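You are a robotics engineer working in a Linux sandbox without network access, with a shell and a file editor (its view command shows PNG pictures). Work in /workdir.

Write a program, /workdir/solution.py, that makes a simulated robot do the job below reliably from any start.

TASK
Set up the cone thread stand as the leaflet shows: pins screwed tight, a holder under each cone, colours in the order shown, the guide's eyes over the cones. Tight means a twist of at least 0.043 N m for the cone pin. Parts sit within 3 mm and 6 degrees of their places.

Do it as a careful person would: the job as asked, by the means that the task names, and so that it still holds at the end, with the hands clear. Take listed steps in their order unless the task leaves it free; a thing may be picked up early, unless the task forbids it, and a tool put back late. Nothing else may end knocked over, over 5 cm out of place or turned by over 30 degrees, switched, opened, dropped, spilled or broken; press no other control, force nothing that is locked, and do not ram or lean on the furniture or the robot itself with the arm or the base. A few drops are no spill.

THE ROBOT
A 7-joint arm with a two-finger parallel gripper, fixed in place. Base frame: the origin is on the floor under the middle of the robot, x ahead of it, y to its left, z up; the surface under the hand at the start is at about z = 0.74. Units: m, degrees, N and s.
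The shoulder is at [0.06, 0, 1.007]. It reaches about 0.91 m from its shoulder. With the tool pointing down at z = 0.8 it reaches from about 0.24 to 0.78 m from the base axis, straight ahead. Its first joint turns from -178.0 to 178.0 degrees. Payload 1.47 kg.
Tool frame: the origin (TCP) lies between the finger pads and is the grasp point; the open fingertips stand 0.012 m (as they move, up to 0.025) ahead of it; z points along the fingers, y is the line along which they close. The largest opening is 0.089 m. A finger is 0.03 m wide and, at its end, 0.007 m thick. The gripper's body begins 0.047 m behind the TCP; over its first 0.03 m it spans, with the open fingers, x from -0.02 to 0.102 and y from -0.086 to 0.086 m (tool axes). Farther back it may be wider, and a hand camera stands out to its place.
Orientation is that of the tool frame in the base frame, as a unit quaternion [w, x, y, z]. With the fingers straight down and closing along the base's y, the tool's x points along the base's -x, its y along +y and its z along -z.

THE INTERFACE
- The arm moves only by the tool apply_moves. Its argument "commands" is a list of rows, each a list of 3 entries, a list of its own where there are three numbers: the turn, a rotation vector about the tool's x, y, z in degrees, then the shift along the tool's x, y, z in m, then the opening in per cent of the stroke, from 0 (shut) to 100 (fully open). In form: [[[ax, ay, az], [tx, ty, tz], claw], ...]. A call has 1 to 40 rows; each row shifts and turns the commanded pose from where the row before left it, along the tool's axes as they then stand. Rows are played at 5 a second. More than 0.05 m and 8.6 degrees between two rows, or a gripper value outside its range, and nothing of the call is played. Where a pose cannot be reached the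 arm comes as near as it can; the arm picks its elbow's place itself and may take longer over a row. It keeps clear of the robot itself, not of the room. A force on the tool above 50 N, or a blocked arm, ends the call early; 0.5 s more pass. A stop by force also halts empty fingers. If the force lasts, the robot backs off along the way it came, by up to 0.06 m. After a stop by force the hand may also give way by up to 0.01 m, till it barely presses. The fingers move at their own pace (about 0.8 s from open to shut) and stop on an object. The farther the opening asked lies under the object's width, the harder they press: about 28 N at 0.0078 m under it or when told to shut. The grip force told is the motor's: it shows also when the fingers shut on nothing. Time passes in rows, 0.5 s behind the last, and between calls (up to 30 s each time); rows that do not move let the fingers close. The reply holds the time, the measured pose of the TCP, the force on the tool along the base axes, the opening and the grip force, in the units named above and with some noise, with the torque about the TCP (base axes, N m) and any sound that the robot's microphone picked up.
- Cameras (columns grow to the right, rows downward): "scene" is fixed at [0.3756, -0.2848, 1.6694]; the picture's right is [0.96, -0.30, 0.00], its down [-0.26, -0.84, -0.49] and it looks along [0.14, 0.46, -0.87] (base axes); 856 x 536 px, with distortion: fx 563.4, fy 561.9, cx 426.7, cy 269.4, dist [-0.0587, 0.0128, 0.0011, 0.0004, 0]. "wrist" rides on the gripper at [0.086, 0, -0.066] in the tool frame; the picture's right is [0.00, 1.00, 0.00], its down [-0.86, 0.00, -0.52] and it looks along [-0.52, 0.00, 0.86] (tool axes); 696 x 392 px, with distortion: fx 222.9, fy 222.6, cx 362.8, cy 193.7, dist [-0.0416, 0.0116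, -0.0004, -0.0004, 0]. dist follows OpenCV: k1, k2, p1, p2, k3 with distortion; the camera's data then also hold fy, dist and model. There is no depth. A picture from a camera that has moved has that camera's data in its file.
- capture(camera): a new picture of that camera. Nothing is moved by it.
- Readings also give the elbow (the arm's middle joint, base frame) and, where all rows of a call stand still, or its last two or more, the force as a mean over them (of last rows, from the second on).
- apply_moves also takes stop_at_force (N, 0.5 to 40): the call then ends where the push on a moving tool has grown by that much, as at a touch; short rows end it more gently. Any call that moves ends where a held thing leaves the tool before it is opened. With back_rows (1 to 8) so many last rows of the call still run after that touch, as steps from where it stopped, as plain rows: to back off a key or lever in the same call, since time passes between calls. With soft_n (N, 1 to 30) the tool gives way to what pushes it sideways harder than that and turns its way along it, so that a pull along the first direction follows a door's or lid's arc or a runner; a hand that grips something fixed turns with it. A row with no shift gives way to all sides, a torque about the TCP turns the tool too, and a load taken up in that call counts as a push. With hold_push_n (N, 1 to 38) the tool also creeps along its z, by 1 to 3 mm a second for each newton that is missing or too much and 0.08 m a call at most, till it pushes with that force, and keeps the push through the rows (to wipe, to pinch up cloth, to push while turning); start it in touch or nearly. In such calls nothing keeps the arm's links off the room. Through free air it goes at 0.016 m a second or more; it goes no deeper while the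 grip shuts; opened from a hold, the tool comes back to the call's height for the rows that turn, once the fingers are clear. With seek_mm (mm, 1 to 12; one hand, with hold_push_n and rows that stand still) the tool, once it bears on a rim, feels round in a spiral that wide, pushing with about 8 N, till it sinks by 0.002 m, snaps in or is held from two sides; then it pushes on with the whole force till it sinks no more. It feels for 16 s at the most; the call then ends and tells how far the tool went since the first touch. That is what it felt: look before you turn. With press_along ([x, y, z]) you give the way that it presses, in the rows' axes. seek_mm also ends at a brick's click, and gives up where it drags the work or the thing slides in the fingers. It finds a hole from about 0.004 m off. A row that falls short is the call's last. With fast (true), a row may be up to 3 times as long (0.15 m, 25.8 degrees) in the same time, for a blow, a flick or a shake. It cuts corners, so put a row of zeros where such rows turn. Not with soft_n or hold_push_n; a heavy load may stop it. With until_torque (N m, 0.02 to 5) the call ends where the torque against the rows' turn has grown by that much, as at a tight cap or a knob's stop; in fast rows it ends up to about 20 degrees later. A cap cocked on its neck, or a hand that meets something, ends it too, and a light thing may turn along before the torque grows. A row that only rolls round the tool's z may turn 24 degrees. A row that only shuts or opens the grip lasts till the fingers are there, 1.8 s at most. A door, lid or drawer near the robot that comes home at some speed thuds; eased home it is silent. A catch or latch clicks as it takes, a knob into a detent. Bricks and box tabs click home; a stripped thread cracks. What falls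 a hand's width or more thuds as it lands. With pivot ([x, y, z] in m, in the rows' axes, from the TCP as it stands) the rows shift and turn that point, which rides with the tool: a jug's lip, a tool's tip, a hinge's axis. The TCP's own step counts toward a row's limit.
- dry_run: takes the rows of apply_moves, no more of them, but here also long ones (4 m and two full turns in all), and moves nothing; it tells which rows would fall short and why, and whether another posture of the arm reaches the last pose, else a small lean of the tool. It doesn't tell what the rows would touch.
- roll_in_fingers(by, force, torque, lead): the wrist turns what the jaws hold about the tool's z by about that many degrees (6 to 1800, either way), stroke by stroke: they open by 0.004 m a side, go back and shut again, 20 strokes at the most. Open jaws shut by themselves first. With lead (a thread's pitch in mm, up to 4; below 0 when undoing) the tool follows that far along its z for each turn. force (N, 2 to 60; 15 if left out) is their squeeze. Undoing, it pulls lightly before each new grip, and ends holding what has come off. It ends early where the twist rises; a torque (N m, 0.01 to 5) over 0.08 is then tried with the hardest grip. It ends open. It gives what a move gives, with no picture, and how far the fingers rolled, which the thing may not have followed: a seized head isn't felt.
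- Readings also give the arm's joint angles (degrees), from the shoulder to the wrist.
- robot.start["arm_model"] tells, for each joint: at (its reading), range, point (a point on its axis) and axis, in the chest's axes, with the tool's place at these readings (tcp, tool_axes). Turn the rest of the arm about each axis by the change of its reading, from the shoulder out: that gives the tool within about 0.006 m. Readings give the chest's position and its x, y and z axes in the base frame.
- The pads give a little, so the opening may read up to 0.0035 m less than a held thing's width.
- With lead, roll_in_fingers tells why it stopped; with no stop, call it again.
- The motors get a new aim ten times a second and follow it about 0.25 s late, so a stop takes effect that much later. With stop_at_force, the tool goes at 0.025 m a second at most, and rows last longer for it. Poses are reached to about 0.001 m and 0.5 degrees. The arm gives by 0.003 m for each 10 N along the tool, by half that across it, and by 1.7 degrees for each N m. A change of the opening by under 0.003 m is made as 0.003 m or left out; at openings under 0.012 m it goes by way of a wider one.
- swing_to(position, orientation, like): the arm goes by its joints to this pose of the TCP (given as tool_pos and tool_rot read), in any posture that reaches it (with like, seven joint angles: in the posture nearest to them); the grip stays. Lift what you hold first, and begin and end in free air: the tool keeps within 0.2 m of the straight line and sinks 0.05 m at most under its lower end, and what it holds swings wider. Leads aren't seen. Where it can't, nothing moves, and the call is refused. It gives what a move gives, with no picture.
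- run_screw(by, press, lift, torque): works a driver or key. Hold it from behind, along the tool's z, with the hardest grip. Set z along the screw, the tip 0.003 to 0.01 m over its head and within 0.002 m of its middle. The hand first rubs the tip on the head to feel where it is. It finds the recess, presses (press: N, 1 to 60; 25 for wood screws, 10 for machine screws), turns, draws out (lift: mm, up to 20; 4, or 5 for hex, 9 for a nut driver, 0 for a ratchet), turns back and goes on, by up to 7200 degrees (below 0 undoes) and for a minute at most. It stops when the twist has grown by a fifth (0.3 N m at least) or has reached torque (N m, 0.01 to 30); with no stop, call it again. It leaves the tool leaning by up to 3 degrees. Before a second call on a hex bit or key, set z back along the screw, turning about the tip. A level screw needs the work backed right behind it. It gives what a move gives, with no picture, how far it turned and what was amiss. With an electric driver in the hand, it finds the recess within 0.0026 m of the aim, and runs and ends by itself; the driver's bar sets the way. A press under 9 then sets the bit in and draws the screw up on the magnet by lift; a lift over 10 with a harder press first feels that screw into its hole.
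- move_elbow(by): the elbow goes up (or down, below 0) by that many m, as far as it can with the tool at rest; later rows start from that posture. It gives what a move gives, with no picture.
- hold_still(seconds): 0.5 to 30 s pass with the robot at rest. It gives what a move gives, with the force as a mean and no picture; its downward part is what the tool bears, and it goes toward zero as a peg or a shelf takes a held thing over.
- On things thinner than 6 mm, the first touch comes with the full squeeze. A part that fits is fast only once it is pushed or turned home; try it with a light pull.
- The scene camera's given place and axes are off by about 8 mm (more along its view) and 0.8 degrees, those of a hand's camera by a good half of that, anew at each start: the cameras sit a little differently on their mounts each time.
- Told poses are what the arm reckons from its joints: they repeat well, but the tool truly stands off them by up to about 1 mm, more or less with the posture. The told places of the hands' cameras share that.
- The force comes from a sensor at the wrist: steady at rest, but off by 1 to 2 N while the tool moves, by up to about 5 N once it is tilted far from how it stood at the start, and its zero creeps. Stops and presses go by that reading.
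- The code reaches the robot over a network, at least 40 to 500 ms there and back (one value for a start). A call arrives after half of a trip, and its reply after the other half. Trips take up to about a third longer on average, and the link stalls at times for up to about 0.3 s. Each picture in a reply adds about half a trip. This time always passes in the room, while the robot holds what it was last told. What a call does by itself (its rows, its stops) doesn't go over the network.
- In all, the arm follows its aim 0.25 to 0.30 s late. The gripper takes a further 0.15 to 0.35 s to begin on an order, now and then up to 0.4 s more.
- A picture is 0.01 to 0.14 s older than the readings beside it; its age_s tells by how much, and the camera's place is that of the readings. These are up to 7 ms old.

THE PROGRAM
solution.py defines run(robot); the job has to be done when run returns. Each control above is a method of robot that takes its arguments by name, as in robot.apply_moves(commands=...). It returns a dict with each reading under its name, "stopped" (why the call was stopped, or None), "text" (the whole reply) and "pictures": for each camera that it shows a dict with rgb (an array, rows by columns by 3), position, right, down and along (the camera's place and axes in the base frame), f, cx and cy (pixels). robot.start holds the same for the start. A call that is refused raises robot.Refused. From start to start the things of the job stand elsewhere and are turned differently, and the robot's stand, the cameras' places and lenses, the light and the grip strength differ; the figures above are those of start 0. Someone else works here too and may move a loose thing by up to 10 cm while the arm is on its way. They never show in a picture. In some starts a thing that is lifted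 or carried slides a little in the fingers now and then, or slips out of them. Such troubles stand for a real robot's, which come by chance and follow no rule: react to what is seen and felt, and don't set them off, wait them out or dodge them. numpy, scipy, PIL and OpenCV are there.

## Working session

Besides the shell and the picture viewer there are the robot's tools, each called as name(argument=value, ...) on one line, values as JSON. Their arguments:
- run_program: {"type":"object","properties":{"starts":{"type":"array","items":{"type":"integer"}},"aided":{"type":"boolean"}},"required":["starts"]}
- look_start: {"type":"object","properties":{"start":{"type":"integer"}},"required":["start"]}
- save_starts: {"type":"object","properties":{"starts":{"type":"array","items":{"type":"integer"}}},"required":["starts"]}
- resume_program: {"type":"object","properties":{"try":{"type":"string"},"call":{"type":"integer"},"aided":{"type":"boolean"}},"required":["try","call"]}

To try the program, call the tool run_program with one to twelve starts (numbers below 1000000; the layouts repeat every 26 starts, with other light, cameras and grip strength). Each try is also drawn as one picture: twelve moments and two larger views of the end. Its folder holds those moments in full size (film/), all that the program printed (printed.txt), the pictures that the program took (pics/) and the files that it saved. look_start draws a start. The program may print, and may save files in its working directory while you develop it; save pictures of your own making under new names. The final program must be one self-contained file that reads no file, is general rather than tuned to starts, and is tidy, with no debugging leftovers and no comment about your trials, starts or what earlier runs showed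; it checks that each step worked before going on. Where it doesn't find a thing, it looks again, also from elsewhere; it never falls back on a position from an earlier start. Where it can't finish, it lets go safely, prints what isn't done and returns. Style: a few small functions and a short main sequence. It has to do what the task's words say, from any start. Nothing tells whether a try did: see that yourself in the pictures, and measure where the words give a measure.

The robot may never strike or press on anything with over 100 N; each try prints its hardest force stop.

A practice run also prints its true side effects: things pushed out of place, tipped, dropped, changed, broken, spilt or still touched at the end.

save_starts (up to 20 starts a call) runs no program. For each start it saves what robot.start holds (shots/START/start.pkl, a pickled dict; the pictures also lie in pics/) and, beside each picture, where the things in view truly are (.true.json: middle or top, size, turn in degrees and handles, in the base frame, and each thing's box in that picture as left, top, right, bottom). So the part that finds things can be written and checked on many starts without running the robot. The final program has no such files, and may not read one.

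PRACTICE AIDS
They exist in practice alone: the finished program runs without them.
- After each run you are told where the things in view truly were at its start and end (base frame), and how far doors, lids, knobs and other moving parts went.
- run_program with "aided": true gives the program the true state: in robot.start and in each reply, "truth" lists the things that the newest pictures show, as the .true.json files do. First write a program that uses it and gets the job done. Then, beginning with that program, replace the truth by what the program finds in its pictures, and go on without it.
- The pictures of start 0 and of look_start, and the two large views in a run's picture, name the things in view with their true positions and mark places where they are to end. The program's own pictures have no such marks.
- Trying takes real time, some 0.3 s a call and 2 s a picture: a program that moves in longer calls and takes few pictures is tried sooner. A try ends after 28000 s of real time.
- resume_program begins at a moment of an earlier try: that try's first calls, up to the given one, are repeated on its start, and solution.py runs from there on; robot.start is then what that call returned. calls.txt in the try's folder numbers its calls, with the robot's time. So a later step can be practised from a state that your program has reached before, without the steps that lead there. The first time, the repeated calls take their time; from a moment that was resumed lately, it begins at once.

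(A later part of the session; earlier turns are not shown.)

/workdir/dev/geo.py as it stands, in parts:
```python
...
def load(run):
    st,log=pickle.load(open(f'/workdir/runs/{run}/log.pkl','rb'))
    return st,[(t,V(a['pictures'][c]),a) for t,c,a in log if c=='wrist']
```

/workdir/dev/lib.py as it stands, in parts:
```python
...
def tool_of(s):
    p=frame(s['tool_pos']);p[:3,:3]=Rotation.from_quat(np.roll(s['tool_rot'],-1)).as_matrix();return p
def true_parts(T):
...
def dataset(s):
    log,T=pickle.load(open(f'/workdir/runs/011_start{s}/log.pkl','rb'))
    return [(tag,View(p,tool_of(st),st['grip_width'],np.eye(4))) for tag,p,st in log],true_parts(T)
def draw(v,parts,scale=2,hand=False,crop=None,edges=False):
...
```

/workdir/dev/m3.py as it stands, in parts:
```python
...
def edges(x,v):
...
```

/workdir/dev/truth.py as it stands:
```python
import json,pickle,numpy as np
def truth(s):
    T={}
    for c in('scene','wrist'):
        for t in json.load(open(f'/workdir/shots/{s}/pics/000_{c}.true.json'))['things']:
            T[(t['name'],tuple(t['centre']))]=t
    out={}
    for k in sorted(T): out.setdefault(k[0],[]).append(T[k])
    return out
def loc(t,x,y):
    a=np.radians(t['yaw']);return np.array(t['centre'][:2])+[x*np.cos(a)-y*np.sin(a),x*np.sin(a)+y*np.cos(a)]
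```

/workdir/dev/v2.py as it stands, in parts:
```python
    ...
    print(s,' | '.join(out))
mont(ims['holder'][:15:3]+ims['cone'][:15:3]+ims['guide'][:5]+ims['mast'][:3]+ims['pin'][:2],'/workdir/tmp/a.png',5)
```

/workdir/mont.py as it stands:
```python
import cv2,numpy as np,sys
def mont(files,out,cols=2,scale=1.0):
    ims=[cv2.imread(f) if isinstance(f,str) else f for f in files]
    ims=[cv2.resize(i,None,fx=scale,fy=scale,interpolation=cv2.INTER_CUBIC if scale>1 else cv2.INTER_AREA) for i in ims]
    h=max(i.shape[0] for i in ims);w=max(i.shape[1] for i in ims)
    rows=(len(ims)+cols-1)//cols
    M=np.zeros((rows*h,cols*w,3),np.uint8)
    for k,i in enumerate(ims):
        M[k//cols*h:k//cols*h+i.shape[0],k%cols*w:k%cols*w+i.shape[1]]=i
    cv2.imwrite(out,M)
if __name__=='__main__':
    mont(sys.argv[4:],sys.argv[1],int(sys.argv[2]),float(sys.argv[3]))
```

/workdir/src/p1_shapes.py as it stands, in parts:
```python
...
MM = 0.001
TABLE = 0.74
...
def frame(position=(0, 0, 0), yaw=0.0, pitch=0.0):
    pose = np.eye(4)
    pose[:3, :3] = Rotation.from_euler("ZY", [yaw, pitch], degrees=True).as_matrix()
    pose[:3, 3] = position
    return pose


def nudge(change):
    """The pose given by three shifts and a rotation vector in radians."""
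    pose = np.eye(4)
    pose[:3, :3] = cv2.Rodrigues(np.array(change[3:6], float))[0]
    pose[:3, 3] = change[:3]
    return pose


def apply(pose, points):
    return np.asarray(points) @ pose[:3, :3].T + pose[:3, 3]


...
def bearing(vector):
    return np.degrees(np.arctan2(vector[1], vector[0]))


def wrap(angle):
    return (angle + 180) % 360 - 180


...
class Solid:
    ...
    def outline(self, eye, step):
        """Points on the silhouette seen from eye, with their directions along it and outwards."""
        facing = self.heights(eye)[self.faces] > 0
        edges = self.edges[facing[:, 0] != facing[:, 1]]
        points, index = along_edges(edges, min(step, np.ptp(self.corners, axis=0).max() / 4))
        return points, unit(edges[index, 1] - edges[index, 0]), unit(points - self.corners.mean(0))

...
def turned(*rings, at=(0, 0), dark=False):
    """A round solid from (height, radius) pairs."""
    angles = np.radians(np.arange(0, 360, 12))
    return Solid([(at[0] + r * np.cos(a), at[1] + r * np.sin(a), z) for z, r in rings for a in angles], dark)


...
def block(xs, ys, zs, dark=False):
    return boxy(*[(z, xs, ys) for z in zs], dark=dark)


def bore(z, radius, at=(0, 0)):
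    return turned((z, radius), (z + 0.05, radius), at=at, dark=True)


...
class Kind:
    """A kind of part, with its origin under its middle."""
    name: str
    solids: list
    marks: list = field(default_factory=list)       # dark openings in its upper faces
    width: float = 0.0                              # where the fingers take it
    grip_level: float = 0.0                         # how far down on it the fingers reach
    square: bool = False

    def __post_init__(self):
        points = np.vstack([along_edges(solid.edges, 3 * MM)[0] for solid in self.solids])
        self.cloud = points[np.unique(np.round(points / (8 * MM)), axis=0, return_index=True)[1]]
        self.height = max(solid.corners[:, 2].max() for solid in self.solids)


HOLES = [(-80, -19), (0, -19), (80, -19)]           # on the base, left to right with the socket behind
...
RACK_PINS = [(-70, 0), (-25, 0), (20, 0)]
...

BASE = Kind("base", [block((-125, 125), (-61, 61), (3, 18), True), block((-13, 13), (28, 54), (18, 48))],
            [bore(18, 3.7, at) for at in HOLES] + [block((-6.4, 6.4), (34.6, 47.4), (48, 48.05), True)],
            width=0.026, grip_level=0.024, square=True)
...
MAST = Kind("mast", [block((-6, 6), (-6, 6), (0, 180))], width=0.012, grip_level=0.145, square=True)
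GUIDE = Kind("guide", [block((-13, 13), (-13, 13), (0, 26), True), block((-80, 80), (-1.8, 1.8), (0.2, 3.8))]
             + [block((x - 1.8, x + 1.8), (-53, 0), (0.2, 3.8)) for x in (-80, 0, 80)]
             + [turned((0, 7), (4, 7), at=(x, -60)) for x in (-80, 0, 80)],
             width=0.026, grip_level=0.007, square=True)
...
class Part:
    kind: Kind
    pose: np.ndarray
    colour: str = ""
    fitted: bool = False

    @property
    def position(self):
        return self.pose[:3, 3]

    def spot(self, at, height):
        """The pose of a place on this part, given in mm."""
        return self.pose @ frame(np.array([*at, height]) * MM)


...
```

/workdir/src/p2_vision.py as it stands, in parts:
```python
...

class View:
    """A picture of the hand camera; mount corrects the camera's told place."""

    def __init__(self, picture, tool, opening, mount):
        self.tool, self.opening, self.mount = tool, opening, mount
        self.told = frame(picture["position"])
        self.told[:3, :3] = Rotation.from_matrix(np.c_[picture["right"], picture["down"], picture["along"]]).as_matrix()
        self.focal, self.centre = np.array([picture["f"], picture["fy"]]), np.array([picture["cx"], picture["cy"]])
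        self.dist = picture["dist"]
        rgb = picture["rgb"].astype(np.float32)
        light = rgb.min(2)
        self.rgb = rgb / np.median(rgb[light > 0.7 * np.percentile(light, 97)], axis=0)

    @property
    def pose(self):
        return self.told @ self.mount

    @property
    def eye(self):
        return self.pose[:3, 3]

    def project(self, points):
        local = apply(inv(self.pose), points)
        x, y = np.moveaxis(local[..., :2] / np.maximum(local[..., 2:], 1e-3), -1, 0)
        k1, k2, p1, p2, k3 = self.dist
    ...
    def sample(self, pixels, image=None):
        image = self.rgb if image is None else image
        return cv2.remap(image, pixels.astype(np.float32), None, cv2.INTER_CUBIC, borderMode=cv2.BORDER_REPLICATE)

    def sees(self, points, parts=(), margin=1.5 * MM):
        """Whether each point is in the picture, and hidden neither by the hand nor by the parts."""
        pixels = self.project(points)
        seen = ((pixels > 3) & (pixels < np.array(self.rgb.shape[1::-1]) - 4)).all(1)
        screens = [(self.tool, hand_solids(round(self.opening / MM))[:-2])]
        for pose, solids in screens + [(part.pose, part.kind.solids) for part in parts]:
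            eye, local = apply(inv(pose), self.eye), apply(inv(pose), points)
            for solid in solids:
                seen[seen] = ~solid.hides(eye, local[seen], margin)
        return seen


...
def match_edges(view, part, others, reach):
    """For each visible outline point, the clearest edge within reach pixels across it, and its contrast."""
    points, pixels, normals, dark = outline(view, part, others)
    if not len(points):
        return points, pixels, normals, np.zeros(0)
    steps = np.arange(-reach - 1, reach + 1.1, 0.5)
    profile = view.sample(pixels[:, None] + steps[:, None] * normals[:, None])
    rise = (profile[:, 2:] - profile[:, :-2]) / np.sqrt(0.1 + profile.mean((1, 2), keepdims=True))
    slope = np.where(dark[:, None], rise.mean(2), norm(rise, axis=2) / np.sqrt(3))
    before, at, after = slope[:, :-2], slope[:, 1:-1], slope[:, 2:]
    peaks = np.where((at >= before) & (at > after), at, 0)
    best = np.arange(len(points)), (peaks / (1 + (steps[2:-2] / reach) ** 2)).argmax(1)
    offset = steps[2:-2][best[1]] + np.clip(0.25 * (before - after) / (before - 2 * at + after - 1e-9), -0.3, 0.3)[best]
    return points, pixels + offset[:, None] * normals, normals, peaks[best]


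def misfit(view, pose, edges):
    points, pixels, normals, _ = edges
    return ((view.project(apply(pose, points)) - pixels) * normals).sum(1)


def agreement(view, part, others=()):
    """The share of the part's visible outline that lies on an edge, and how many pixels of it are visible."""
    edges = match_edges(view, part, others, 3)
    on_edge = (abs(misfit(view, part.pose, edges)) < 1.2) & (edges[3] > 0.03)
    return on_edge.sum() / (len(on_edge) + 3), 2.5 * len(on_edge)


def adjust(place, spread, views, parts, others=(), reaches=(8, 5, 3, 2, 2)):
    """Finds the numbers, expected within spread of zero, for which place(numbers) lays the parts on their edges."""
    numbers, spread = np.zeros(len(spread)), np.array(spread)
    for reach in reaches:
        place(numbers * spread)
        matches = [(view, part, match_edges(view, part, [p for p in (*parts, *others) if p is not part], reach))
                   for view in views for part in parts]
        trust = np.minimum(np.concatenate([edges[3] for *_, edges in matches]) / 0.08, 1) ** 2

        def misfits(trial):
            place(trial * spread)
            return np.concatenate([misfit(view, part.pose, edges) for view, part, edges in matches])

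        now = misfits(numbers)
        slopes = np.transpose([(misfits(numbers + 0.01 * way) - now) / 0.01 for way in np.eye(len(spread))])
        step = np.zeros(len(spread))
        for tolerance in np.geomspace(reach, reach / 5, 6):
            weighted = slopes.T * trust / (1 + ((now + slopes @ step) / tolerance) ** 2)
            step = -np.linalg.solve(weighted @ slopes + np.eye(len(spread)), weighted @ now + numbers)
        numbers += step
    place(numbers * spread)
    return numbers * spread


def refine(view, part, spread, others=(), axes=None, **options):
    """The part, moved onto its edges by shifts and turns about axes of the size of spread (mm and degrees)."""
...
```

```bash
cd /workdir && python3 - <<'E'
s=open('src/p1_shapes.py').read()
a=s.index('BASE = Kind(');b=s.index('GUIDE = Kind(')
s=s[:a]+'''BASE = Kind("base", [block((-125, 125), (-61, 61), (3.4, 18), True), block((-13.5, 13.5), (27.5, 54.5), (18, 48))],
            [disc(18, 3.3, at, True) for at in HOLES] + [block((-6.3, 6.3), (34.7, 47.3), (48, 48.05), True)],
            width=0.026, grip_level=0.024, square=True)
RACK = Kind("rack", [block((-94.5, 94.5), (-25, 25), (0, 25.5), True)], square=True)
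PIN = Kind("pin", [turned((9, 5), (78.5, 5), (81.5, 3.1)), turned((0, 3), (9, 3))], [disc(81.5, 3.1)],
           width=0.010, grip_level=0.046)
HOLDER = Kind("holder", [turned((4, 20.4), (34.2, 15.2)), turned((0, 26), (4, 26))],
              [disc(34.2, 5.1, dark=True), disc(34.2, 15.2)], width=0.039, grip_level=0.011)
CONE = Kind("cone", [turned((5, 25), (10, 28), (86.5, 20.6), (91, 16)), turned((0, 23), (99.5, 14.8))],
            [disc(99.5, 11.9, dark=True)], width=0.043, grip_level=0.070)
MAST = Kind("mast", [block((-5.9, 5.9), (-5.9, 5.9), (0, 180))], [block((-5.9, 5.9), (-5.9, 5.9), (180, 180.05))],
            width=0.012, grip_level=0.145, square=True)
'''+s[b:]
s=s.replace('''def bore(z, radius, at=(0, 0)):
    return turned((z, radius), (z + 0.05, radius), at=at, dark=True)''','''def disc(z, radius, at=(0, 0), dark=False):
    return turned((z, radius), (z + 0.05, radius), at=at, dark=dark)''')
s=s.replace("# dark openings in its upper faces","# its upper faces and the openings in them")
open('src/p1_shapes.py','w').write(s)
E
cat > dev/v4.py <<'E'
from lib import *
from truth import truth
M=pickle.load(open('/workdir/tmp/mounts.pkl','rb'));D=[]
for s in (1,2,3,9,14,21):
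    V,P=dataset(s)
    for t,v in V:v.mount=nudge(M[s]);D.append((v,P))
for s in range(29):
    st=pickle.load(open(f'/workdir/shots/{s}/start.pkl','rb'));T=[t for l in truth(s).values() for t in l]
    v=View(st['pictures']['wrist'],tool_of(st),.089,np.eye(4));P=true_parts(T)
    def place(n):v.mount=nudge(n)
    if sum(len(outline(v,p,[])[0]) for p in P)>150:
        adjust(place,[.006]*3+[.012]*3,[v],P,(),(12,8,5,3,2));D.append((v,P))
print(len(D))
pickle.dump([(v.__dict__,[(p.kind.name,p.pose) for p in P]) for v,P in D],open('/workdir/tmp/D.pkl','wb'))
S={}
PR={'base':[('base',(-50,20,18)),('base',(50,-35,18)),('basehole',(0,-19,18)),('sock',(0,41,48)),('socktop',(10,41,48))],'rack':[('rack',(-48,14,25)),('rack',(45,-14,25))],
 'holder':[('holder',(10,0,34)),('holder',(-10,0,34)),('hbore',(0,0,34))],'cone':[('cone',(0,0,25)),('cmouth',(0,0,100)),('crim',(13.3,0,100))],'guide':[('hub',(0,0,26)),('eye',(5,-60,4))],'pin':[('pintop',(0,0,81)),('pin',(0,0,50))],'mast':[('masttop',(0,0,180)),('mast',(0,0,110))]}
for v,P in D:
    for p in P:
        for n,q in PR[p.kind.name]:
            w=apply(p.pose,np.array([q])*MM)
            if v.sees(w,[o for o in P if o is not p],.004)[0] and norm(w-v.eye)<.5:
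                if n=='cone' and (not v.sees(w,[Part(Kind('x',[CONE.marks[0]]),p.pose)],.01)[0]):continue
                c=v.sample(v.project(w)[None])[0,0];m=c.mean()
                if n=='cone': n='purple' if c[2]>c[1]*1.2 else 'orange' if c[2]<.45*c[0] else 'cream'
                S.setdefault(n,[]).append([m,(c[0]-c[2])/(m+.05),((c[0]+c[2])/2-c[1])/(m+.05)])
for n,a in S.items():
    q=np.percentile(a,[3,50,97],axis=0).round(2);print(f'{n:9s}',len(a),'light',q[:,0],'warm',q[:,1],'pink',q[:,2])
E
python3 dev/v4.py
```

```text
131
sock      79 light [0.01 0.05 0.11] warm [-0.5  -0.26  0.02] pink [-0.17 -0.07 -0.  ]
socktop   80 light [0.37 0.48 0.58] warm [-0.35 -0.23 -0.17] pink [-0.06 -0.03 -0.01]
holder    389 light [0.76 0.89 0.99] warm [-0.19 -0.14 -0.1 ] pink [0.   0.02 0.03]
hbore     196 light [0.08 0.19 0.41] warm [-0.32 -0.13  0.05] pink [-0.03  0.02  0.06]
cream     42 light [0.62 0.77 0.99] warm [-0.04  0.19  0.28] pink [-0.05 -0.03  0.  ]
cmouth    184 light [0.12 0.32 1.01] warm [-0.14  0.    0.2 ] pink [-0.04 -0.    0.05]
crim      182 light [0.37 1.01 1.3 ] warm [-0.14 -0.05  0.13] pink [-0.03  0.01  0.04]
purple    37 light [0.26 0.4  0.45] warm [-0.51 -0.39 -0.27] pink [0.48 0.52 0.55]
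base      156 light [0.38 0.47 0.59] warm [-0.31 -0.21 -0.14] pink [-0.06 -0.03 -0.  ]
basehole  75 light [0.   0.07 0.23] warm [-0.69 -0.3  -0.03] pink [-0.28 -0.09  0.  ]
orange    45 light [0.35 0.47 0.53] warm [1.12 1.22 1.34] pink [0.1  0.12 0.15]
masttop   38 light [0.55 0.76 1.39] warm [-0.26 -0.04  0.22] pink [-0.02  0.04  0.07]
mast      53 light [0.39 0.61 0.77] warm [-0.07 -0.    0.08] pink [-0.03 -0.01  0.02]
hub       47 light [0.27 0.38 0.51] warm [-0.29 -0.11  0.  ] pink [-0.02  0.02  0.04]
pintop    157 light [0.53 0.96 1.45] warm [-0.24 -0.07  0.08] pink [-0.01  0.02  0.04]
pin       167 light [0.28 0.45 0.62] warm [0.01 0.1  0.31] pink [-0.01  0.02  0.06]
rack      105 light [0.38 0.48 0.62] warm [0.14 0.32 0.51] pink [0.04 0.07 0.09]
eye       45 light [0.67 1.15 1.37] warm [-0.15 -0.06  0.02] pink [-0.03  0.01  0.02]
```

```bash
cd /workdir && cat > dev/v5.py <<'E'
from lib import *
ims=[]
for s in range(13,29):
    st=pickle.load(open(f'/workdir/shots/{s}/start.pkl','rb'));rgb=st['pictures']['scene']['rgb'];f=rgb.astype(float)
    m=((f[...,2]>f[...,1]*1.35)&(f[...,0]>f[...,1]*1.15)&(f[...,2]>40)).astype(np.uint8)
    n,l,stt,c=cv2.connectedComponentsWithStats(m);c=np.array([c[i] for i in range(1,n) if 8<stt[i,4]<260])
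    c=np.median(c,axis=0).astype(int) if len(c) else np.array([428,268]);h=105
    im=cv2.copyMakeBorder(rgb[...,::-1].copy(),h,h,h,h,0)[c[1]:c[1]+2*h,c[0]:c[0]+2*h];im=cv2.resize(im,None,fx=2.2,fy=2.2,interpolation=cv2.INTER_CUBIC);cv2.putText(im,str(s),(5,25),0,1,(0,255,0),2);ims.append(im)
mont(ims,'/workdir/tmp/a.png',4)
E
python3 dev/v5.py
```

```text
(no output)
```

View /workdir/tmp/a.png

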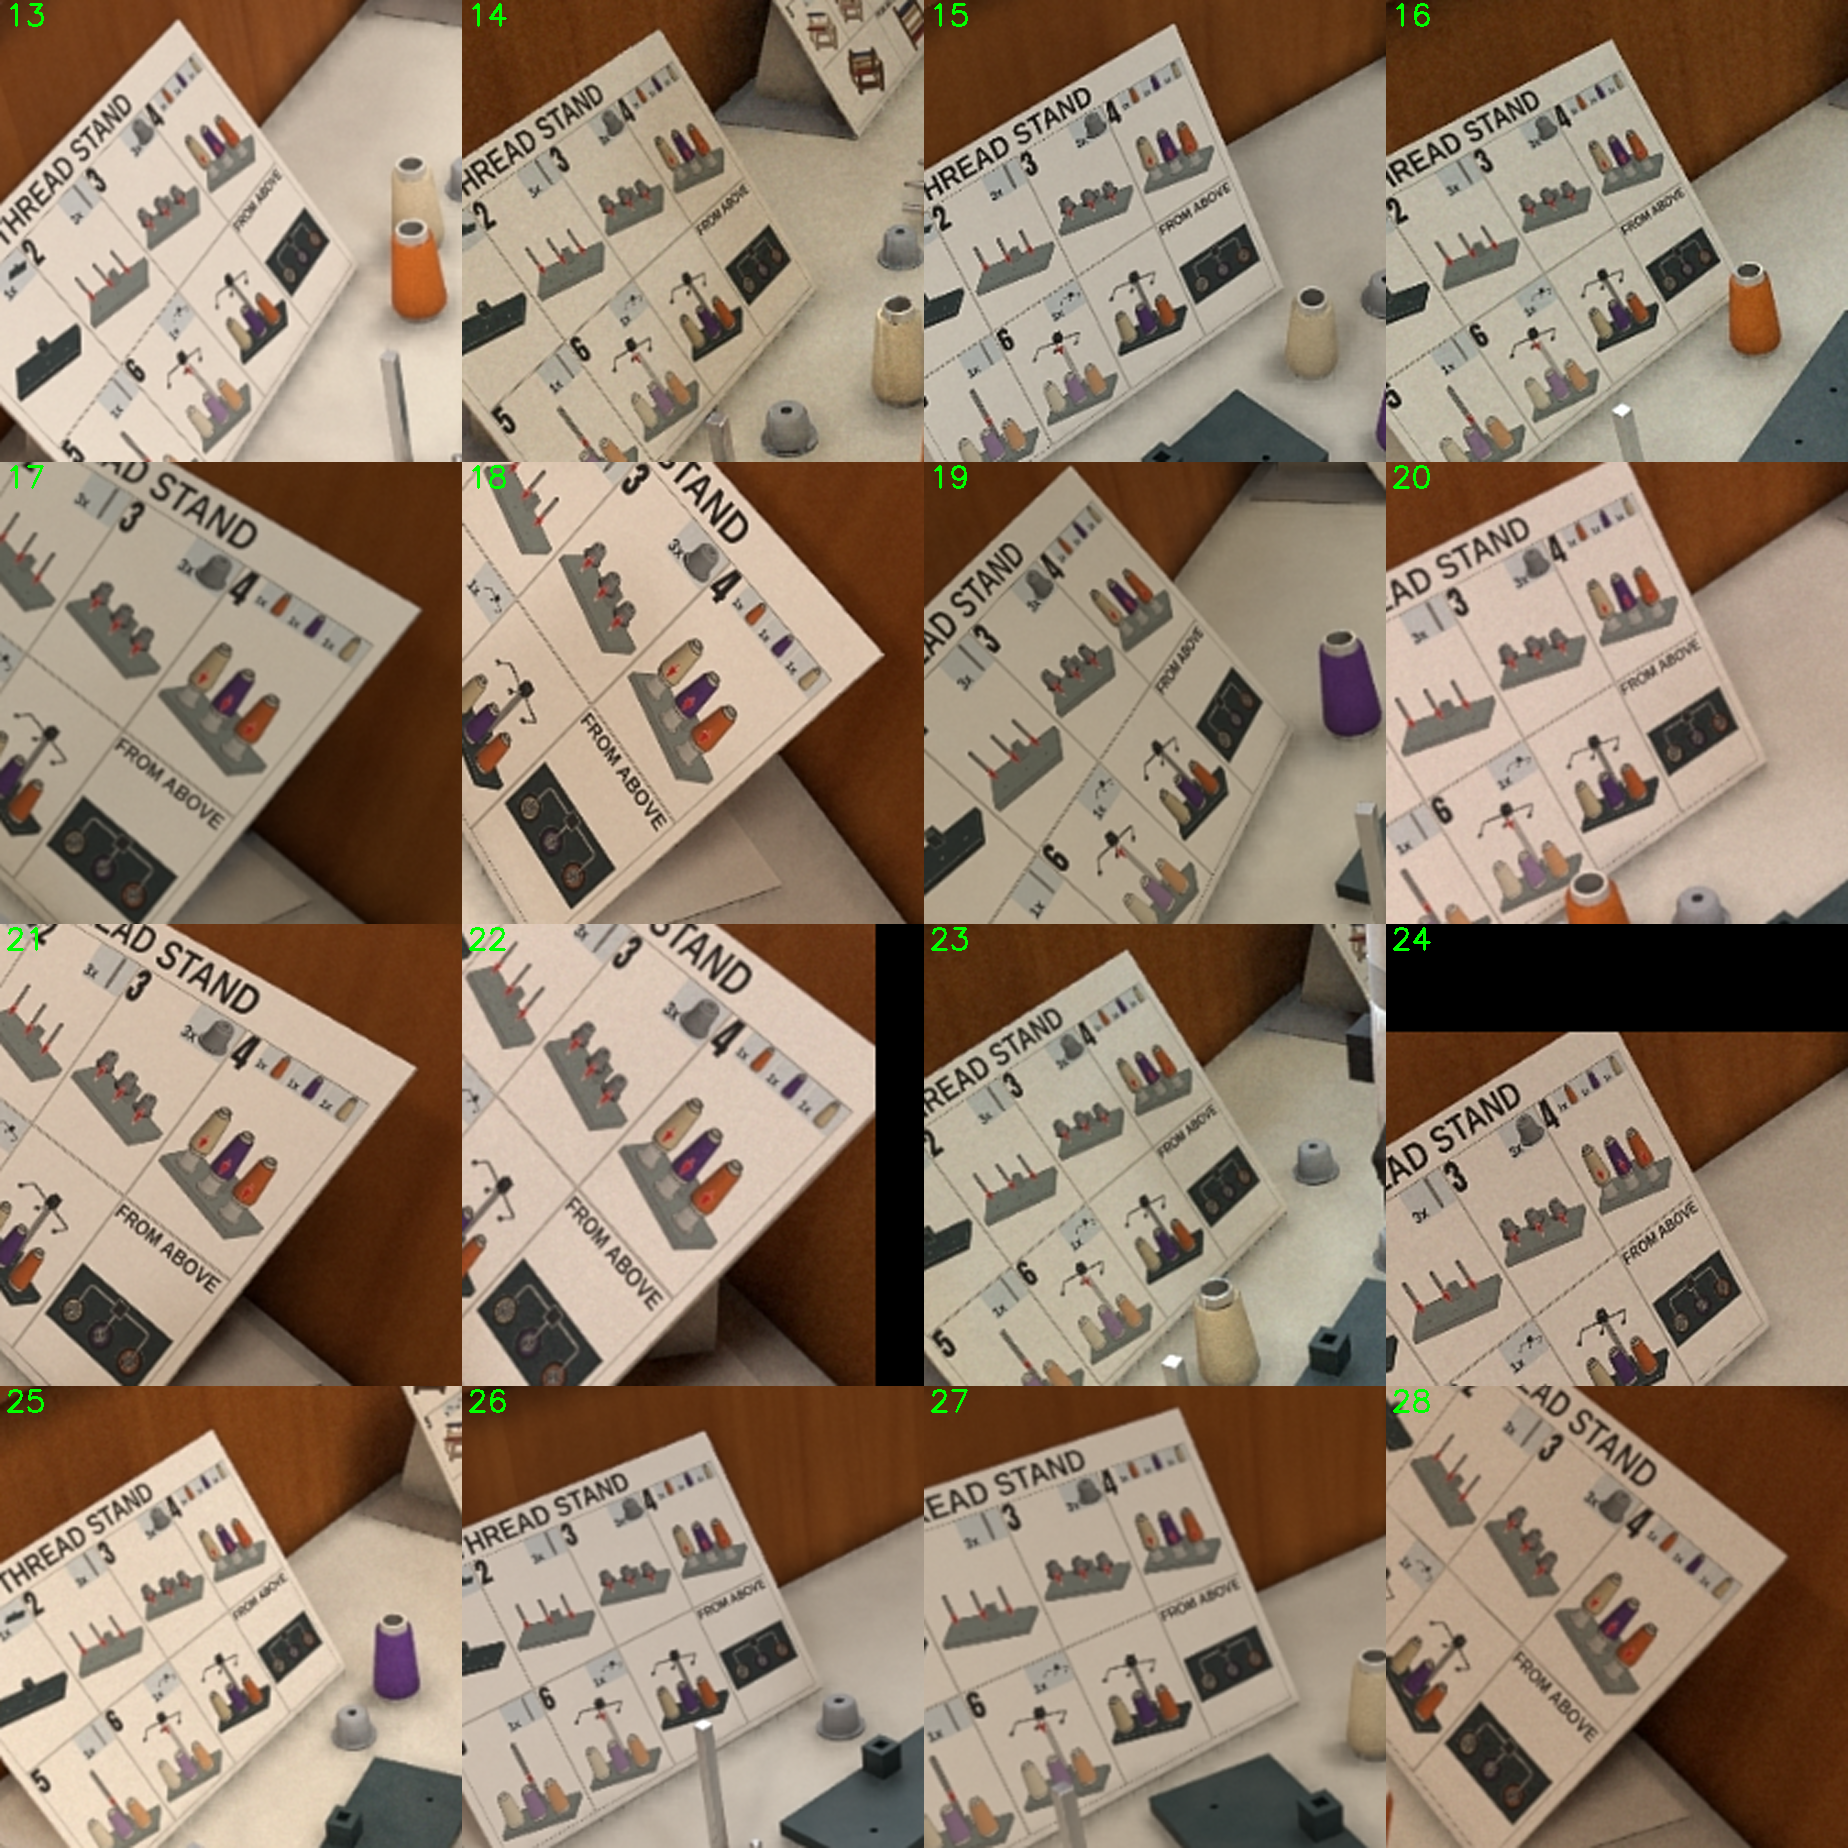

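```bash
cd /workdir && cat >> src/p2_vision.py <<'E'


# ---------------------------------------------------------------- finding parts

def ring(radius, z, count=12):
    return [(radius * np.cos(a), radius * np.sin(a), z) for a in np.arange(count) * 2 * np.pi / count]


def border(x, y, z):
    return [(u * x, v * y, z) for u in (-1, -0.5, 0, 0.5, 1) for v in (-1, 0, 1) if max(abs(u), abs(v)) == 1]


WIRES = [(x, y, 3) for x in (-80, 0, 80) for y in (-60, -35)] + [(x, 0, 3) for x in (-75, -45, 45, 75)]
LOOKS = {           # steps of place (mm) and yaw; then tones, the points that should show them, and what share must
    BASE: (6, 6, [("teal", [(0, 0, 18), (30, 0, 18), (-30, 0, 18)], 0.6), ("teal", border(115, 51, 18), 0.7),
                  ("not teal", border(140, 77, 10), 0.7)]),
    RACK: (5, 6, [("brown", [(0, 15, 25), (0, -15, 25), (-45, 0, 25)], 0.6), ("brown", border(86, 16, 25), 0.6),
                  ("not brown", border(112, 45, 12), 0.7)]),
    HOLDER: (2.5, 360, [("dark", [(0, 0, 34)], 1), ("grey", ring(10.5, 34), 0.8), ("dark", ring(2, 34, 4), 0.5)]),
    CONE: (3, 360, [("dark", ring(6, 99, 6), 0.5), ("thread", ring(23, 14), 0.3), ("not thread", ring(7, 99), 0.9),
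                    ("edge", ring(12, 99), 0.7)]),
    GUIDE: (3, 3, [("slate", ring(8, 26, 6), 0.8), ("not dark", ring(36, 10), 0.6), ("edge", WIRES, 0.7),
                   ("not edge", [(x, y, 0) for x in (-40, 40) for y in (-30, -60, 25)], 0.5)]),
}


def guesses(view, kind):
    """Poses on the table, likeliest first, at which the picture has the kind's tones."""
    step, turn, probes = LOOKS[kind]
    side = np.arange(-0.5, 0.5, step * MM)
    places = np.stack(np.meshgrid(side + view.eye[0], side + view.eye[1], TABLE), -1).reshape(-1, 3)
    places = places[view.shares(*probes[0][:2], places, 0) >= probes[0][2]]
    found = []
    for yaw in range(0, 360, turn):
        left, score = places, np.zeros(len(places))
        for tone, points, needed in probes[1:]:
            share = view.shares(tone, points, left, yaw)
            left, score = left[share >= needed], (score + share)[share >= needed]
        found += [(-s, *place, yaw) for s, place in zip(score, left)]
    found = np.array(sorted(found)).reshape(-1, 5)
    poses = []
    while len(found) and len(poses) < 8:
        near = (norm(found[:, 1:3] - found[0, 1:3], axis=1) < 0.02) & (abs(wrap(found[:, 4] - found[0, 4])) < 30)
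        best = found[near & (found[:, 0] == found[0, 0])]
        poses.append(frame(best[:, 1:4].mean(0), found[0, 4] + wrap(best[:, 4] - found[0, 4]).mean()))
        found = found[~near]
    return poses


def thread_colour(view, cone):
    return max(COLOURS, key=lambda tone: view.shares(tone, ring(23, 14) + ring(20, 50), cone.position[None], 0))


def detect(view, kind):
    """The parts of this kind that stand on the table in the picture, the clearest first."""
    found = []
    for pose in guesses(view, kind):
        part = refine(view, Part(kind, pose), (5, 5, 4, 0, 0, 4 * kind.square))
        part.score = agreement(view, part)[0]
        part.colour = thread_colour(view, part) if kind is CONE else ""
        found.append(part)
    return sorted(found, key=lambda part: -part.score)
E
python3 - <<'E'
s=open('/workdir/src/p2_vision.py').read()
s=s.replace('''class View:''','''COLOURS = ["cream", "purple", "orange"]             # the leaflet's order
TONES = {           # ranges of lightness (the table's is 1), of red over blue, and of both over green
    "teal": [(0.22, 0.72), (-0.5, -0.08), (-0.14, 0.02)],
    "brown": [(0.25, 0.72), (0.1, 0.7), (0.02, 0.16)],
    "grey": [(0.55, 1.2), (-0.35, -0.03), (-0.04, 0.07)],
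    "slate": [(0.1, 0.62), (-0.45, 0.08), (-0.05, 0.08)],
    "dark": [(0, 0.55), (-2, 2), (-2, 2)],
    "cream": [(0.45, 1.15), (0.11, 0.5), (-0.1, 0.025)],
    "purple": [(0.1, 0.7), (-0.8, -0.05), (0.25, 0.9)],
    "orange": [(0.15, 0.8), (0.85, 1.9), (0.0, 0.35)],
}


def tone_maps(rgb):
    red, green, blue = np.moveaxis(cv2.GaussianBlur(rgb, None, 0.6), 2, 0)
    light = (red + green + blue) / 3
    traits = light, (red - blue) / (light + 0.05), ((red + blue) / 2 - green) / (light + 0.05)
    maps = {tone: np.all([(low <= trait) & (trait <= high) for trait, (low, high) in zip(traits, ranges)], axis=0)
            for tone, ranges in TONES.items()}
    maps["thread"] = np.any([maps[colour] for colour in COLOURS], axis=0)
    maps["edge"] = cv2.morphologyEx(light, cv2.MORPH_GRADIENT, np.ones((5, 5))) > 0.1
    return {**maps, **{"not " + tone: ~found for tone, found in maps.items()}}


class View:''')
s=s.replace('''axis=0)

    @property
    def pose''','''axis=0)
        self.tones = {tone: np.pad(found, 1) for tone, found in tone_maps(self.rgb).items()}

    @property
    def pose''')
s=s.replace('''    def sees(self''','''    def shares(self, tone, points, places, yaw):
        """For each place, the share of the points (mm from it, turned by yaw) that show the tone."""
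        found = self.tones[tone]
        pixels = self.project(places[:, None] + apply(frame(yaw=yaw), points) * MM) + 1.5
        columns, rows = np.moveaxis(np.clip(pixels, 0, np.array(found.shape[::-1]) - 1).astype(int), -1, 0)
        return found[rows, columns].mean(1)

    def sees(self''')
open('/workdir/src/p2_vision.py','w').write(s)
s=open('/workdir/src/p1_shapes.py').read()
s=s.replace("    fitted: bool = False\n","    fitted: bool = False\n    score: float = 0.0\n")
open('/workdir/src/p1_shapes.py','w').write(s)
E
cat >> dev/lib.py <<'E'
KINDS={k.name:k for k in (BASE,RACK,PIN,HOLDER,CONE,MAST,GUIDE)}
def loadD():
    out=[]
    for d,P in pickle.load(open('/workdir/tmp/D.pkl','rb')):
        v=View.__new__(View);v.__dict__.update(d);v.tones={t:np.pad(f,1) for t,f in tone_maps(v.rgb).items()}
        out.append((v,[Part(KINDS[k],p) for k,p in P]))
    return out
E
cat > dev/v6.py <<'E'
from lib import *
D=loadD()
for kn in sys.argv[1:]:
    k=KINDS[kn];t0=time.time();hit=[];miss=[];fp=[];flip=[]
    for i,(v,P) in enumerate(D):
        m=v.mount
        if i%2:v.mount=np.eye(4)
        F=detect(v,k);v.mount=m;T=[p for p in P if p.kind is k]
        def same(f,p):return norm(f.position[:2]-p.position[:2])<.025
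        def yawok(f,p):return not k.square or abs(wrap((bearing(f.pose[:3,0])-bearing(p.pose[:3,0]))*(2 if k is RACK else 1)))<8
        for p in T:
            vis=v.sees(apply(p.pose,k.cloud),[q for q in P if q is not p and k is not RACK]).mean();g=[f.score for f in F if same(f,p) and yawok(f,p)]
            if g:hit.append(max(g));w=[f.score for f in F if same(f,p) and not yawok(f,p)];flip+=[(i,round(max(g)-max(w),2))] if w else []
            elif vis>.9 and norm(p.position[:2]-v.eye[:2])<.35:miss.append((i,round(norm(p.position[:2]-v.eye[:2]),2)))
        fp+=[(round(f.score,2),i) for f in F if not any(same(f,p) for p in T)]
    print(kn,'t',round((time.time()-t0)/len(D),2),'hits',len(hit),np.percentile(hit,[0,5,20,50]),'miss',[(a,float(b)) for a,b in miss],'fp',len(fp),[(float(a),b) for a,b in sorted(fp)[::-1][:12]],'flip',[(a,float(b)) for a,b in sorted(flip,key=lambda a:a[1])[:6]])
E
export OMP_NUM_THREADS=1; python3 dev/v6.py base rack holder > tmp/oa.txt & python3 dev/v6.py cone guide > tmp/ob.txt; wait; cat tmp/oa.txt tmp/ob.txt
```

```text
base t 0.14 hits 98 [0.543 0.767 0.866 0.942] miss [] fp 385 [(0.6, 129), (0.56, 114), (0.55, 68), (0.54, 58), (0.54, 58), (0.53, 125), (0.53, 102), (0.53, 43), (0.52, 129), (0.52, 106), (0.52, 106), (0.52, 102)] flip [(27, 0.11), (47, 0.13), (100, 0.13), (48, 0.14), (61, 0.15), (119, 0.15)]
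rack t 0.2 hits 69 [0.467 0.671 0.785 0.873] miss [(31, 0.12), (73, 0.16), (82, 0.13)] fp 701 [(0.86, 67), (0.84, 67), (0.79, 56), (0.78, 56), (0.76, 77), (0.75, 87), (0.74, 87), (0.74, 65), (0.74, 65), (0.74, 3), (0.74, 3), (0.72, 77)] flip [(41, 0.51), (79, 0.55), (43, 0.56), (97, 0.63), (99, 0.67)]
holder t 0.1 hits 251 [0.    0.701 0.781 0.828] miss [] fp 282 [(0.49, 7), (0.48, 102), (0.47, 129), (0.46, 36), (0.43, 68), (0.42, 54), (0.42, 34), (0.41, 102), (0.41, 92), (0.4, 111), (0.4, 69), (0.4, 58)] flip []
cone t 0.14 hits 224 [0.    0.664 0.767 0.839] miss [(12, 0.23), (19, 0.16), (42, 0.31), (44, 0.2), (52, 0.08), (53, 0.23), (56, 0.2), (57, 0.22), (58, 0.12), (59, 0.05), (60, 0.07), (63, 0.19), (64, 0.08)] fp 436 [(0.72, 96), (0.7, 102), (0.68, 54), (0.63, 125), (0.63, 119), (0.62, 62), (0.61, 119), (0.61, 102), (0.59, 56), (0.58, 130), (0.57, 61), (0.57, 56)] flip []
guide t 0.73 hits 67 [0.438 0.493 0.546 0.656] miss [] fp 741 [(0.6, 62), (0.57, 12), (0.52, 129), (0.52, 115), (0.52, 110), (0.52, 48), (0.51, 125), (0.51, 92), (0.51, 62), (0.5, 127), (0.5, 38), (0.49, 129)] flip [(1, 0.08), (128, 0.08), (4, 0.09), (68, 0.09), (110, 0.1), (5, 0.11)]
```

```bash
cd /workdir && python3 - <<'E'
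s=open('/workdir/src/p2_vision.py').read()
a=s.index('def agreement');b=s.index('def adjust')
s=s[:a]+'''def agreement(view, part, others=()):
    """The share of the part's visible outline that lies on an edge running its way, and the pixels that are visible."""
    _, pixels, normals, contrast = edges = match_edges(view, part, others, 3)
    if not len(pixels):
        return 0.0, 0.0
    ways = np.stack([normals, -normals, normals[:, ::-1] * [1, -1], normals[:, ::-1] * [-1, 1]], 1)
    tones = view.sample(pixels[:, None] + 0.7 * ways)
    across, along = norm(tones[:, ::2] - tones[:, 1::2], axis=2).T
    on_edge = (abs(misfit(view, part.pose, edges)) < 1.2) & (contrast > 0.03) & (along < 0.45 * across)
    return on_edge.sum() / (len(on_edge) + 8), 2.5 * len(on_edge)


'''+s[b:]
open('/workdir/src/p2_vision.py','w').write(s)
E
export OMP_NUM_THREADS=1; python3 dev/v6.py base rack holder > tmp/oa.txt & python3 dev/v6.py cone guide > tmp/ob.txt; wait; cat tmp/oa.txt tmp/ob.txt
cat > dev/v7.py <<'E'
from lib import *
D=loadD();ims=[]
for a in sys.argv[1:]:
    kn,i=a.split(':');v,P=D[int(i)];k=KINDS[kn];F=detect(v,k);im=draw(v,F[:4],.95)
    for f in F[:4]:cv2.putText(im,f'{f.score:.2f}',tuple(int(x) for x in v.project(f.position)*.95),0,.6,(0,0,255),2)
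    cv2.putText(im,a,(5,20),0,.7,(255,0,0),2);ims.append(im)
mont(ims,'/workdir/tmp/a.png',3)
E
python3 dev/v7.py rack:31 rack:73 rack:82 rack:67 cone:12 cone:19 cone:42 cone:44 cone:96
```

```text
base t 0.14 hits 98 [0.458 0.706 0.811 0.891] miss [] fp 385 [(0.5, 43), (0.49, 114), (0.47, 92), (0.46, 106), (0.46, 46), (0.46, 43), (0.46, 35), (0.45, 129), (0.45, 125), (0.45, 56), (0.45, 41), (0.45, 39)] flip [(27, 0.07), (61, 0.11), (47, 0.13), (100, 0.13), (48, 0.15), (119, 0.15)]
rack t 0.2 hits 69 [0.427 0.572 0.712 0.79 ] miss [(31, 0.12), (73, 0.16), (82, 0.13)] fp 701 [(0.72, 67), (0.7, 56), (0.68, 67), (0.67, 65), (0.67, 56), (0.66, 3), (0.65, 87), (0.65, 3), (0.64, 87), (0.64, 77), (0.64, 65), (0.64, 58)] flip [(43, 0.54), (79, 0.54), (41, 0.57), (97, 0.59), (99, 0.65)]
holder t 0.1 hits 251 [0.    0.58  0.667 0.73 ] miss [] fp 282 [(0.28, 48), (0.27, 129), (0.24, 94), (0.24, 46), (0.24, 35), (0.23, 69), (0.23, 60), (0.23, 56), (0.23, 56), (0.23, 32), (0.22, 114), (0.22, 102)] flip []
cone t 0.14 hits 224 [0.    0.572 0.673 0.769] miss [(12, 0.23), (19, 0.16), (42, 0.31), (44, 0.2), (52, 0.08), (53, 0.23), (56, 0.2), (57, 0.22), (58, 0.12), (59, 0.05), (60, 0.07), (63, 0.19), (64, 0.08)] fp 436 [(0.59, 96), (0.46, 127), (0.46, 54), (0.44, 102), (0.44, 62), (0.42, 119), (0.39, 125), (0.39, 119), (0.38, 33), (0.37, 130), (0.37, 56), (0.35, 121)] flip []
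guide t 0.75 hits 67 [0.335 0.358 0.422 0.5  ] miss [] fp 741 [(0.4, 43), (0.4, 13), (0.38, 48), (0.36, 127), (0.35, 46), (0.34, 36), (0.33, 53), (0.33, 43), (0.32, 82), (0.32, 55), (0.31, 118), (0.31, 97)] flip [(65, 0.05), (10, 0.06), (68, 0.06), (1, 0.07), (5, 0.08), (4, 0.09)]
```

View /workdir/tmp/a.png

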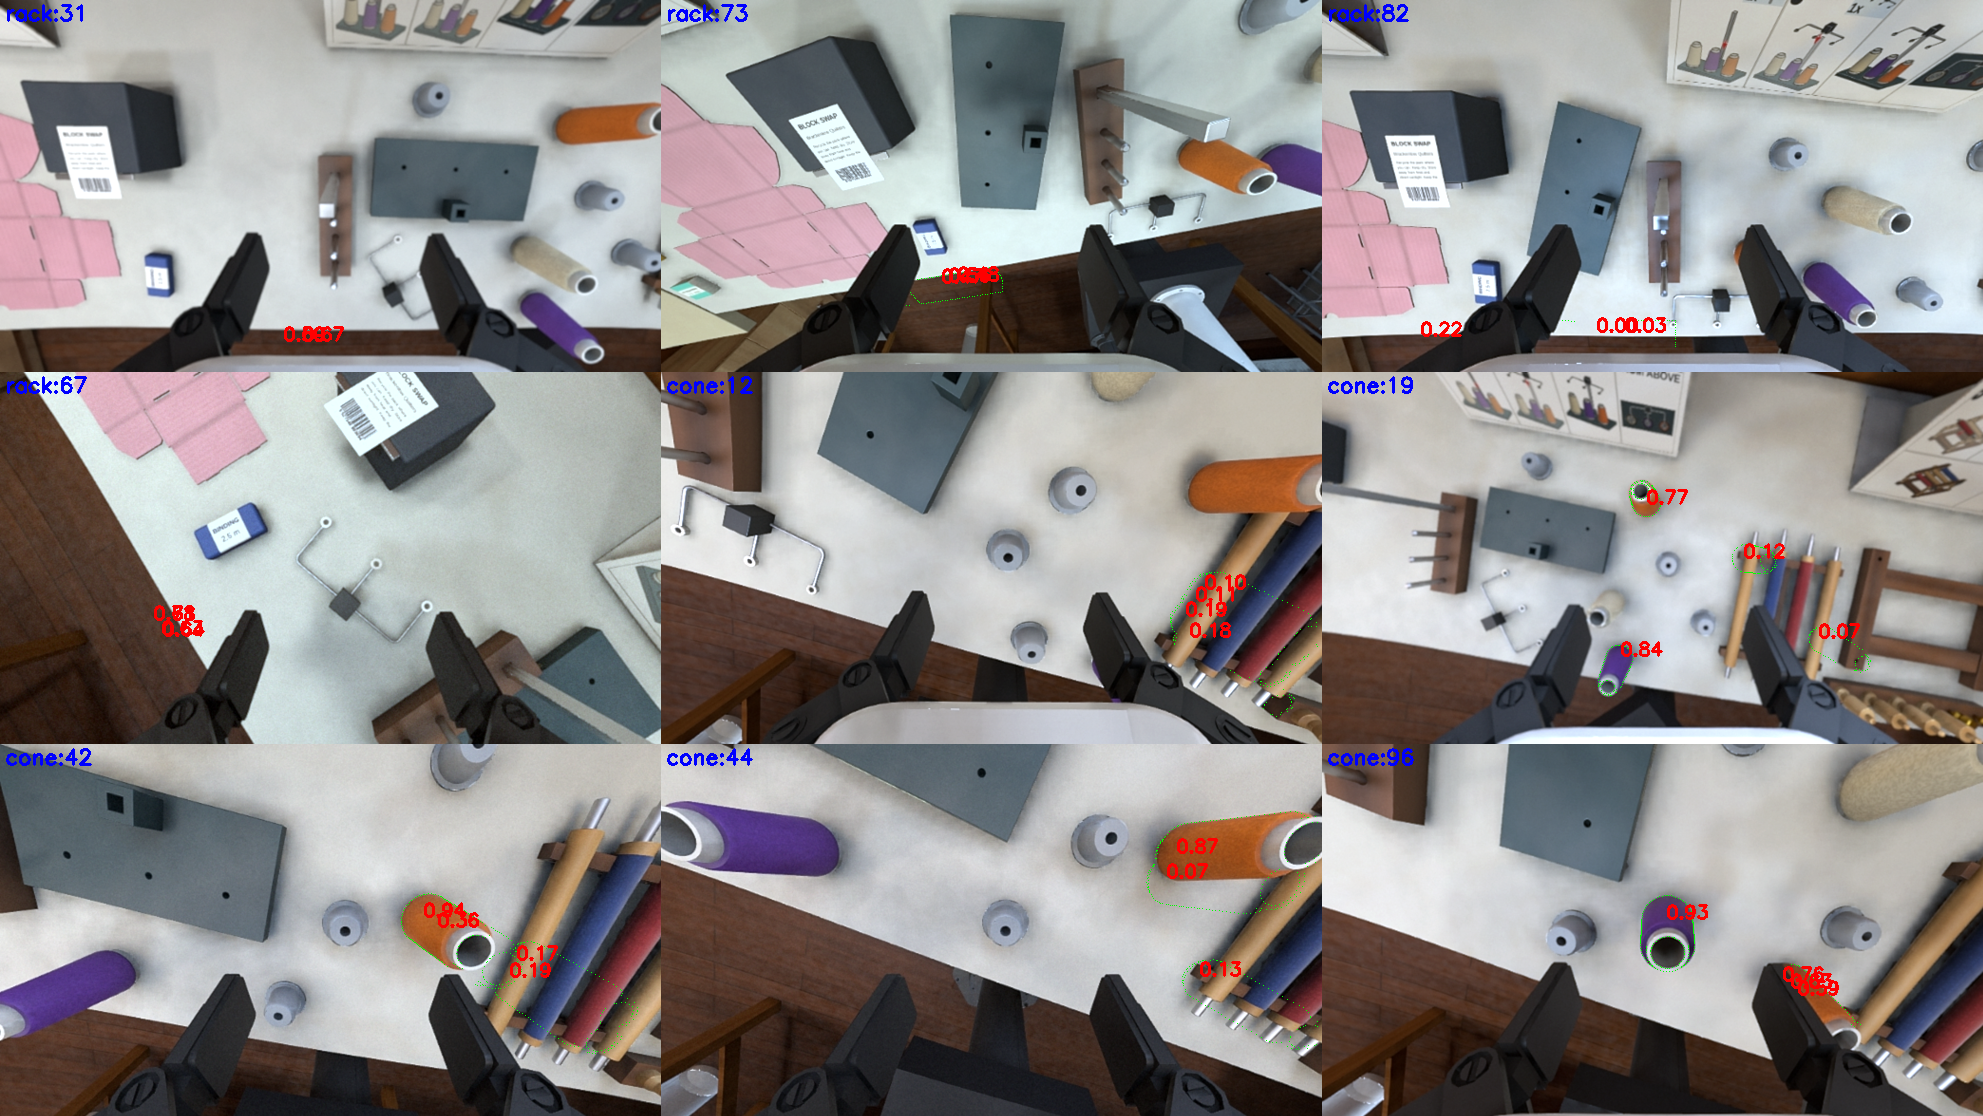

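```bash
cd /workdir && python3 - <<'E'
s=open('/workdir/src/p2_vision.py').read()
s=s.replace('''    _, pixels, normals, contrast = edges = match_edges(view, part, others, 3)
''','''    _, pixels, normals, contrast, dark = edges = match_edges(view, part, others, 3)
''')
s=s.replace("return points, pixels, normals, np.zeros(0)","return points, pixels, normals, np.zeros(0), dark")
s=s.replace("normals, peaks[best]\n","normals, peaks[best], dark\n")
s=s.replace("    points, pixels, normals, _ = edges\n","    points, pixels, normals = edges[:3]\n")
s=s.replace('''    return on_edge.sum() / (len(on_edge) + 8), 2.5 * len(on_edge)''','''    shares = [on_edge[group].sum() / (group.sum() + 2) for group in (dark, ~dark) if group.sum() > 3]
    return np.prod(shares) ** (1 / len(shares)) if shares else 0.0, 2.5 * len(on_edge)''')
a=s.index("    RACK: (5, 6");b=s.index("    HOLDER: (2.5")
s=s[:a]+'''    FULL_RACK: (5, 6, [("brown", border(45, 16, 25), 0.5), ("brown", border(86, 16, 25), 0.6),
                       ("not brown", border(112, 45, 12), 0.7), ("not dark", border(112, 45, 12), 0.5)]),
'''+s[b:]
a=s.index("    CONE: (3, 360");b=s.index("    GUIDE: (3")
s=s[:a]+'''    CONE: (3, 360, [("thread", ring(23, 14, 6), 0.3), ("not thread", ring(7, 99), 0.7), ("edge", ring(12, 99), 0.7),
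                    ("dark", ring(6, 99), 0), ("thread", ring(23, 14), 0.3), ("not thread", ring(45, 10), 0.4)]),
'''+s[b:]
s=s.replace('''        part.score = agreement(view, part)[0]
''','''        part.score = agreement(view, part)[0] * min(1, 1.3 * view.sees(apply(part.pose, kind.cloud)).mean())
''')
open('/workdir/src/p2_vision.py','w').write(s)
s=open('/workdir/src/p1_shapes.py').read()
s=s.replace('''GUIDE = Kind(''','''FULL_RACK = Kind("rack", RACK.solids + [turned((25, 5), (82.5, 5), (85.5, 3.1), at=at) for at in RACK_PINS]
                 + [block((64.1, 75.9), (-5.9, 5.9), (25, 184))], square=True)
GUIDE = Kind(''')
open('/workdir/src/p1_shapes.py','w').write(s)
s=open('/workdir/dev/v6.py').read()
s=s.replace("F=detect(v,k)","F=detect(v,FULL_RACK if k is RACK else k)").replace("*(2 if k is RACK else 1)","")
open('/workdir/dev/v6.py','w').write(s)
E
sed -i 's/F=detect(v,k)/F=detect(v,FULL_RACK if k is RACK else k)/' dev/v7.py
export OMP_NUM_THREADS=1; python3 dev/v6.py base rack holder > tmp/oa.txt & python3 dev/v6.py cone guide > tmp/ob.txt; wait; cat tmp/oa.txt tmp/ob.txt
```

```text
base t 0.15 hits 98 [0.311 0.586 0.69  0.802] miss [] fp 385 [(0.49, 114), (0.48, 43), (0.41, 56), (0.4, 41), (0.39, 19), (0.37, 68), (0.37, 58), (0.37, 39), (0.36, 123), (0.36, 52), (0.36, 14), (0.36, 7)] flip [(100, 0.0), (119, 0.06), (48, 0.07), (52, 0.24), (51, 0.26), (56, 0.27)]
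rack t 0.28 hits 74 [0.189 0.425 0.595 0.733] miss [(82, 0.13)] fp 529 [(0.71, 107), (0.68, 119), (0.67, 43), (0.64, 107), (0.6, 119), (0.6, 38), (0.59, 110), (0.58, 125), (0.58, 3), (0.57, 124), (0.57, 119), (0.57, 81)] flip [(43, -0.3), (39, -0.07), (54, 0.01), (73, 0.02), (90, 0.02), (125, 0.03)]
holder t 0.1 hits 251 [0.    0.521 0.748 0.798] miss [] fp 282 [(0.3, 129), (0.29, 106), (0.27, 56), (0.27, 32), (0.26, 23), (0.25, 56), (0.24, 112), (0.24, 40), (0.24, 5), (0.23, 106), (0.23, 58), (0.23, 46)] flip []
cone t 0.15 hits 226 [0.    0.319 0.697 0.813] miss [(12, 0.23), (19, 0.16), (42, 0.31), (52, 0.08), (53, 0.23), (56, 0.2), (57, 0.22), (58, 0.12), (59, 0.05), (60, 0.07), (63, 0.19), (64, 0.08)] fp 513 [(0.66, 117), (0.47, 32), (0.43, 36), (0.42, 51), (0.41, 62), (0.39, 119), (0.38, 119), (0.37, 102), (0.37, 66), (0.37, 41), (0.35, 102), (0.34, 40)] flip []
guide t 0.81 hits 67 [0.167 0.443 0.526 0.6  ] miss [] fp 741 [(0.45, 13), (0.31, 97), (0.31, 89), (0.3, 99), (0.29, 127), (0.29, 121), (0.29, 70), (0.29, 52), (0.29, 24), (0.28, 115), (0.28, 111), (0.28, 24)] flip [(1, 0.06), (10, 0.07), (68, 0.07), (4, 0.08), (65, 0.09), (6, 0.11)]
```

```bash
cd /workdir && python3 dev/v7.py rack:107 rack:119 rack:43 rack:39 rack:54 cone:117 base:100 base:114 guide:13
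```

```text
(no output)
```

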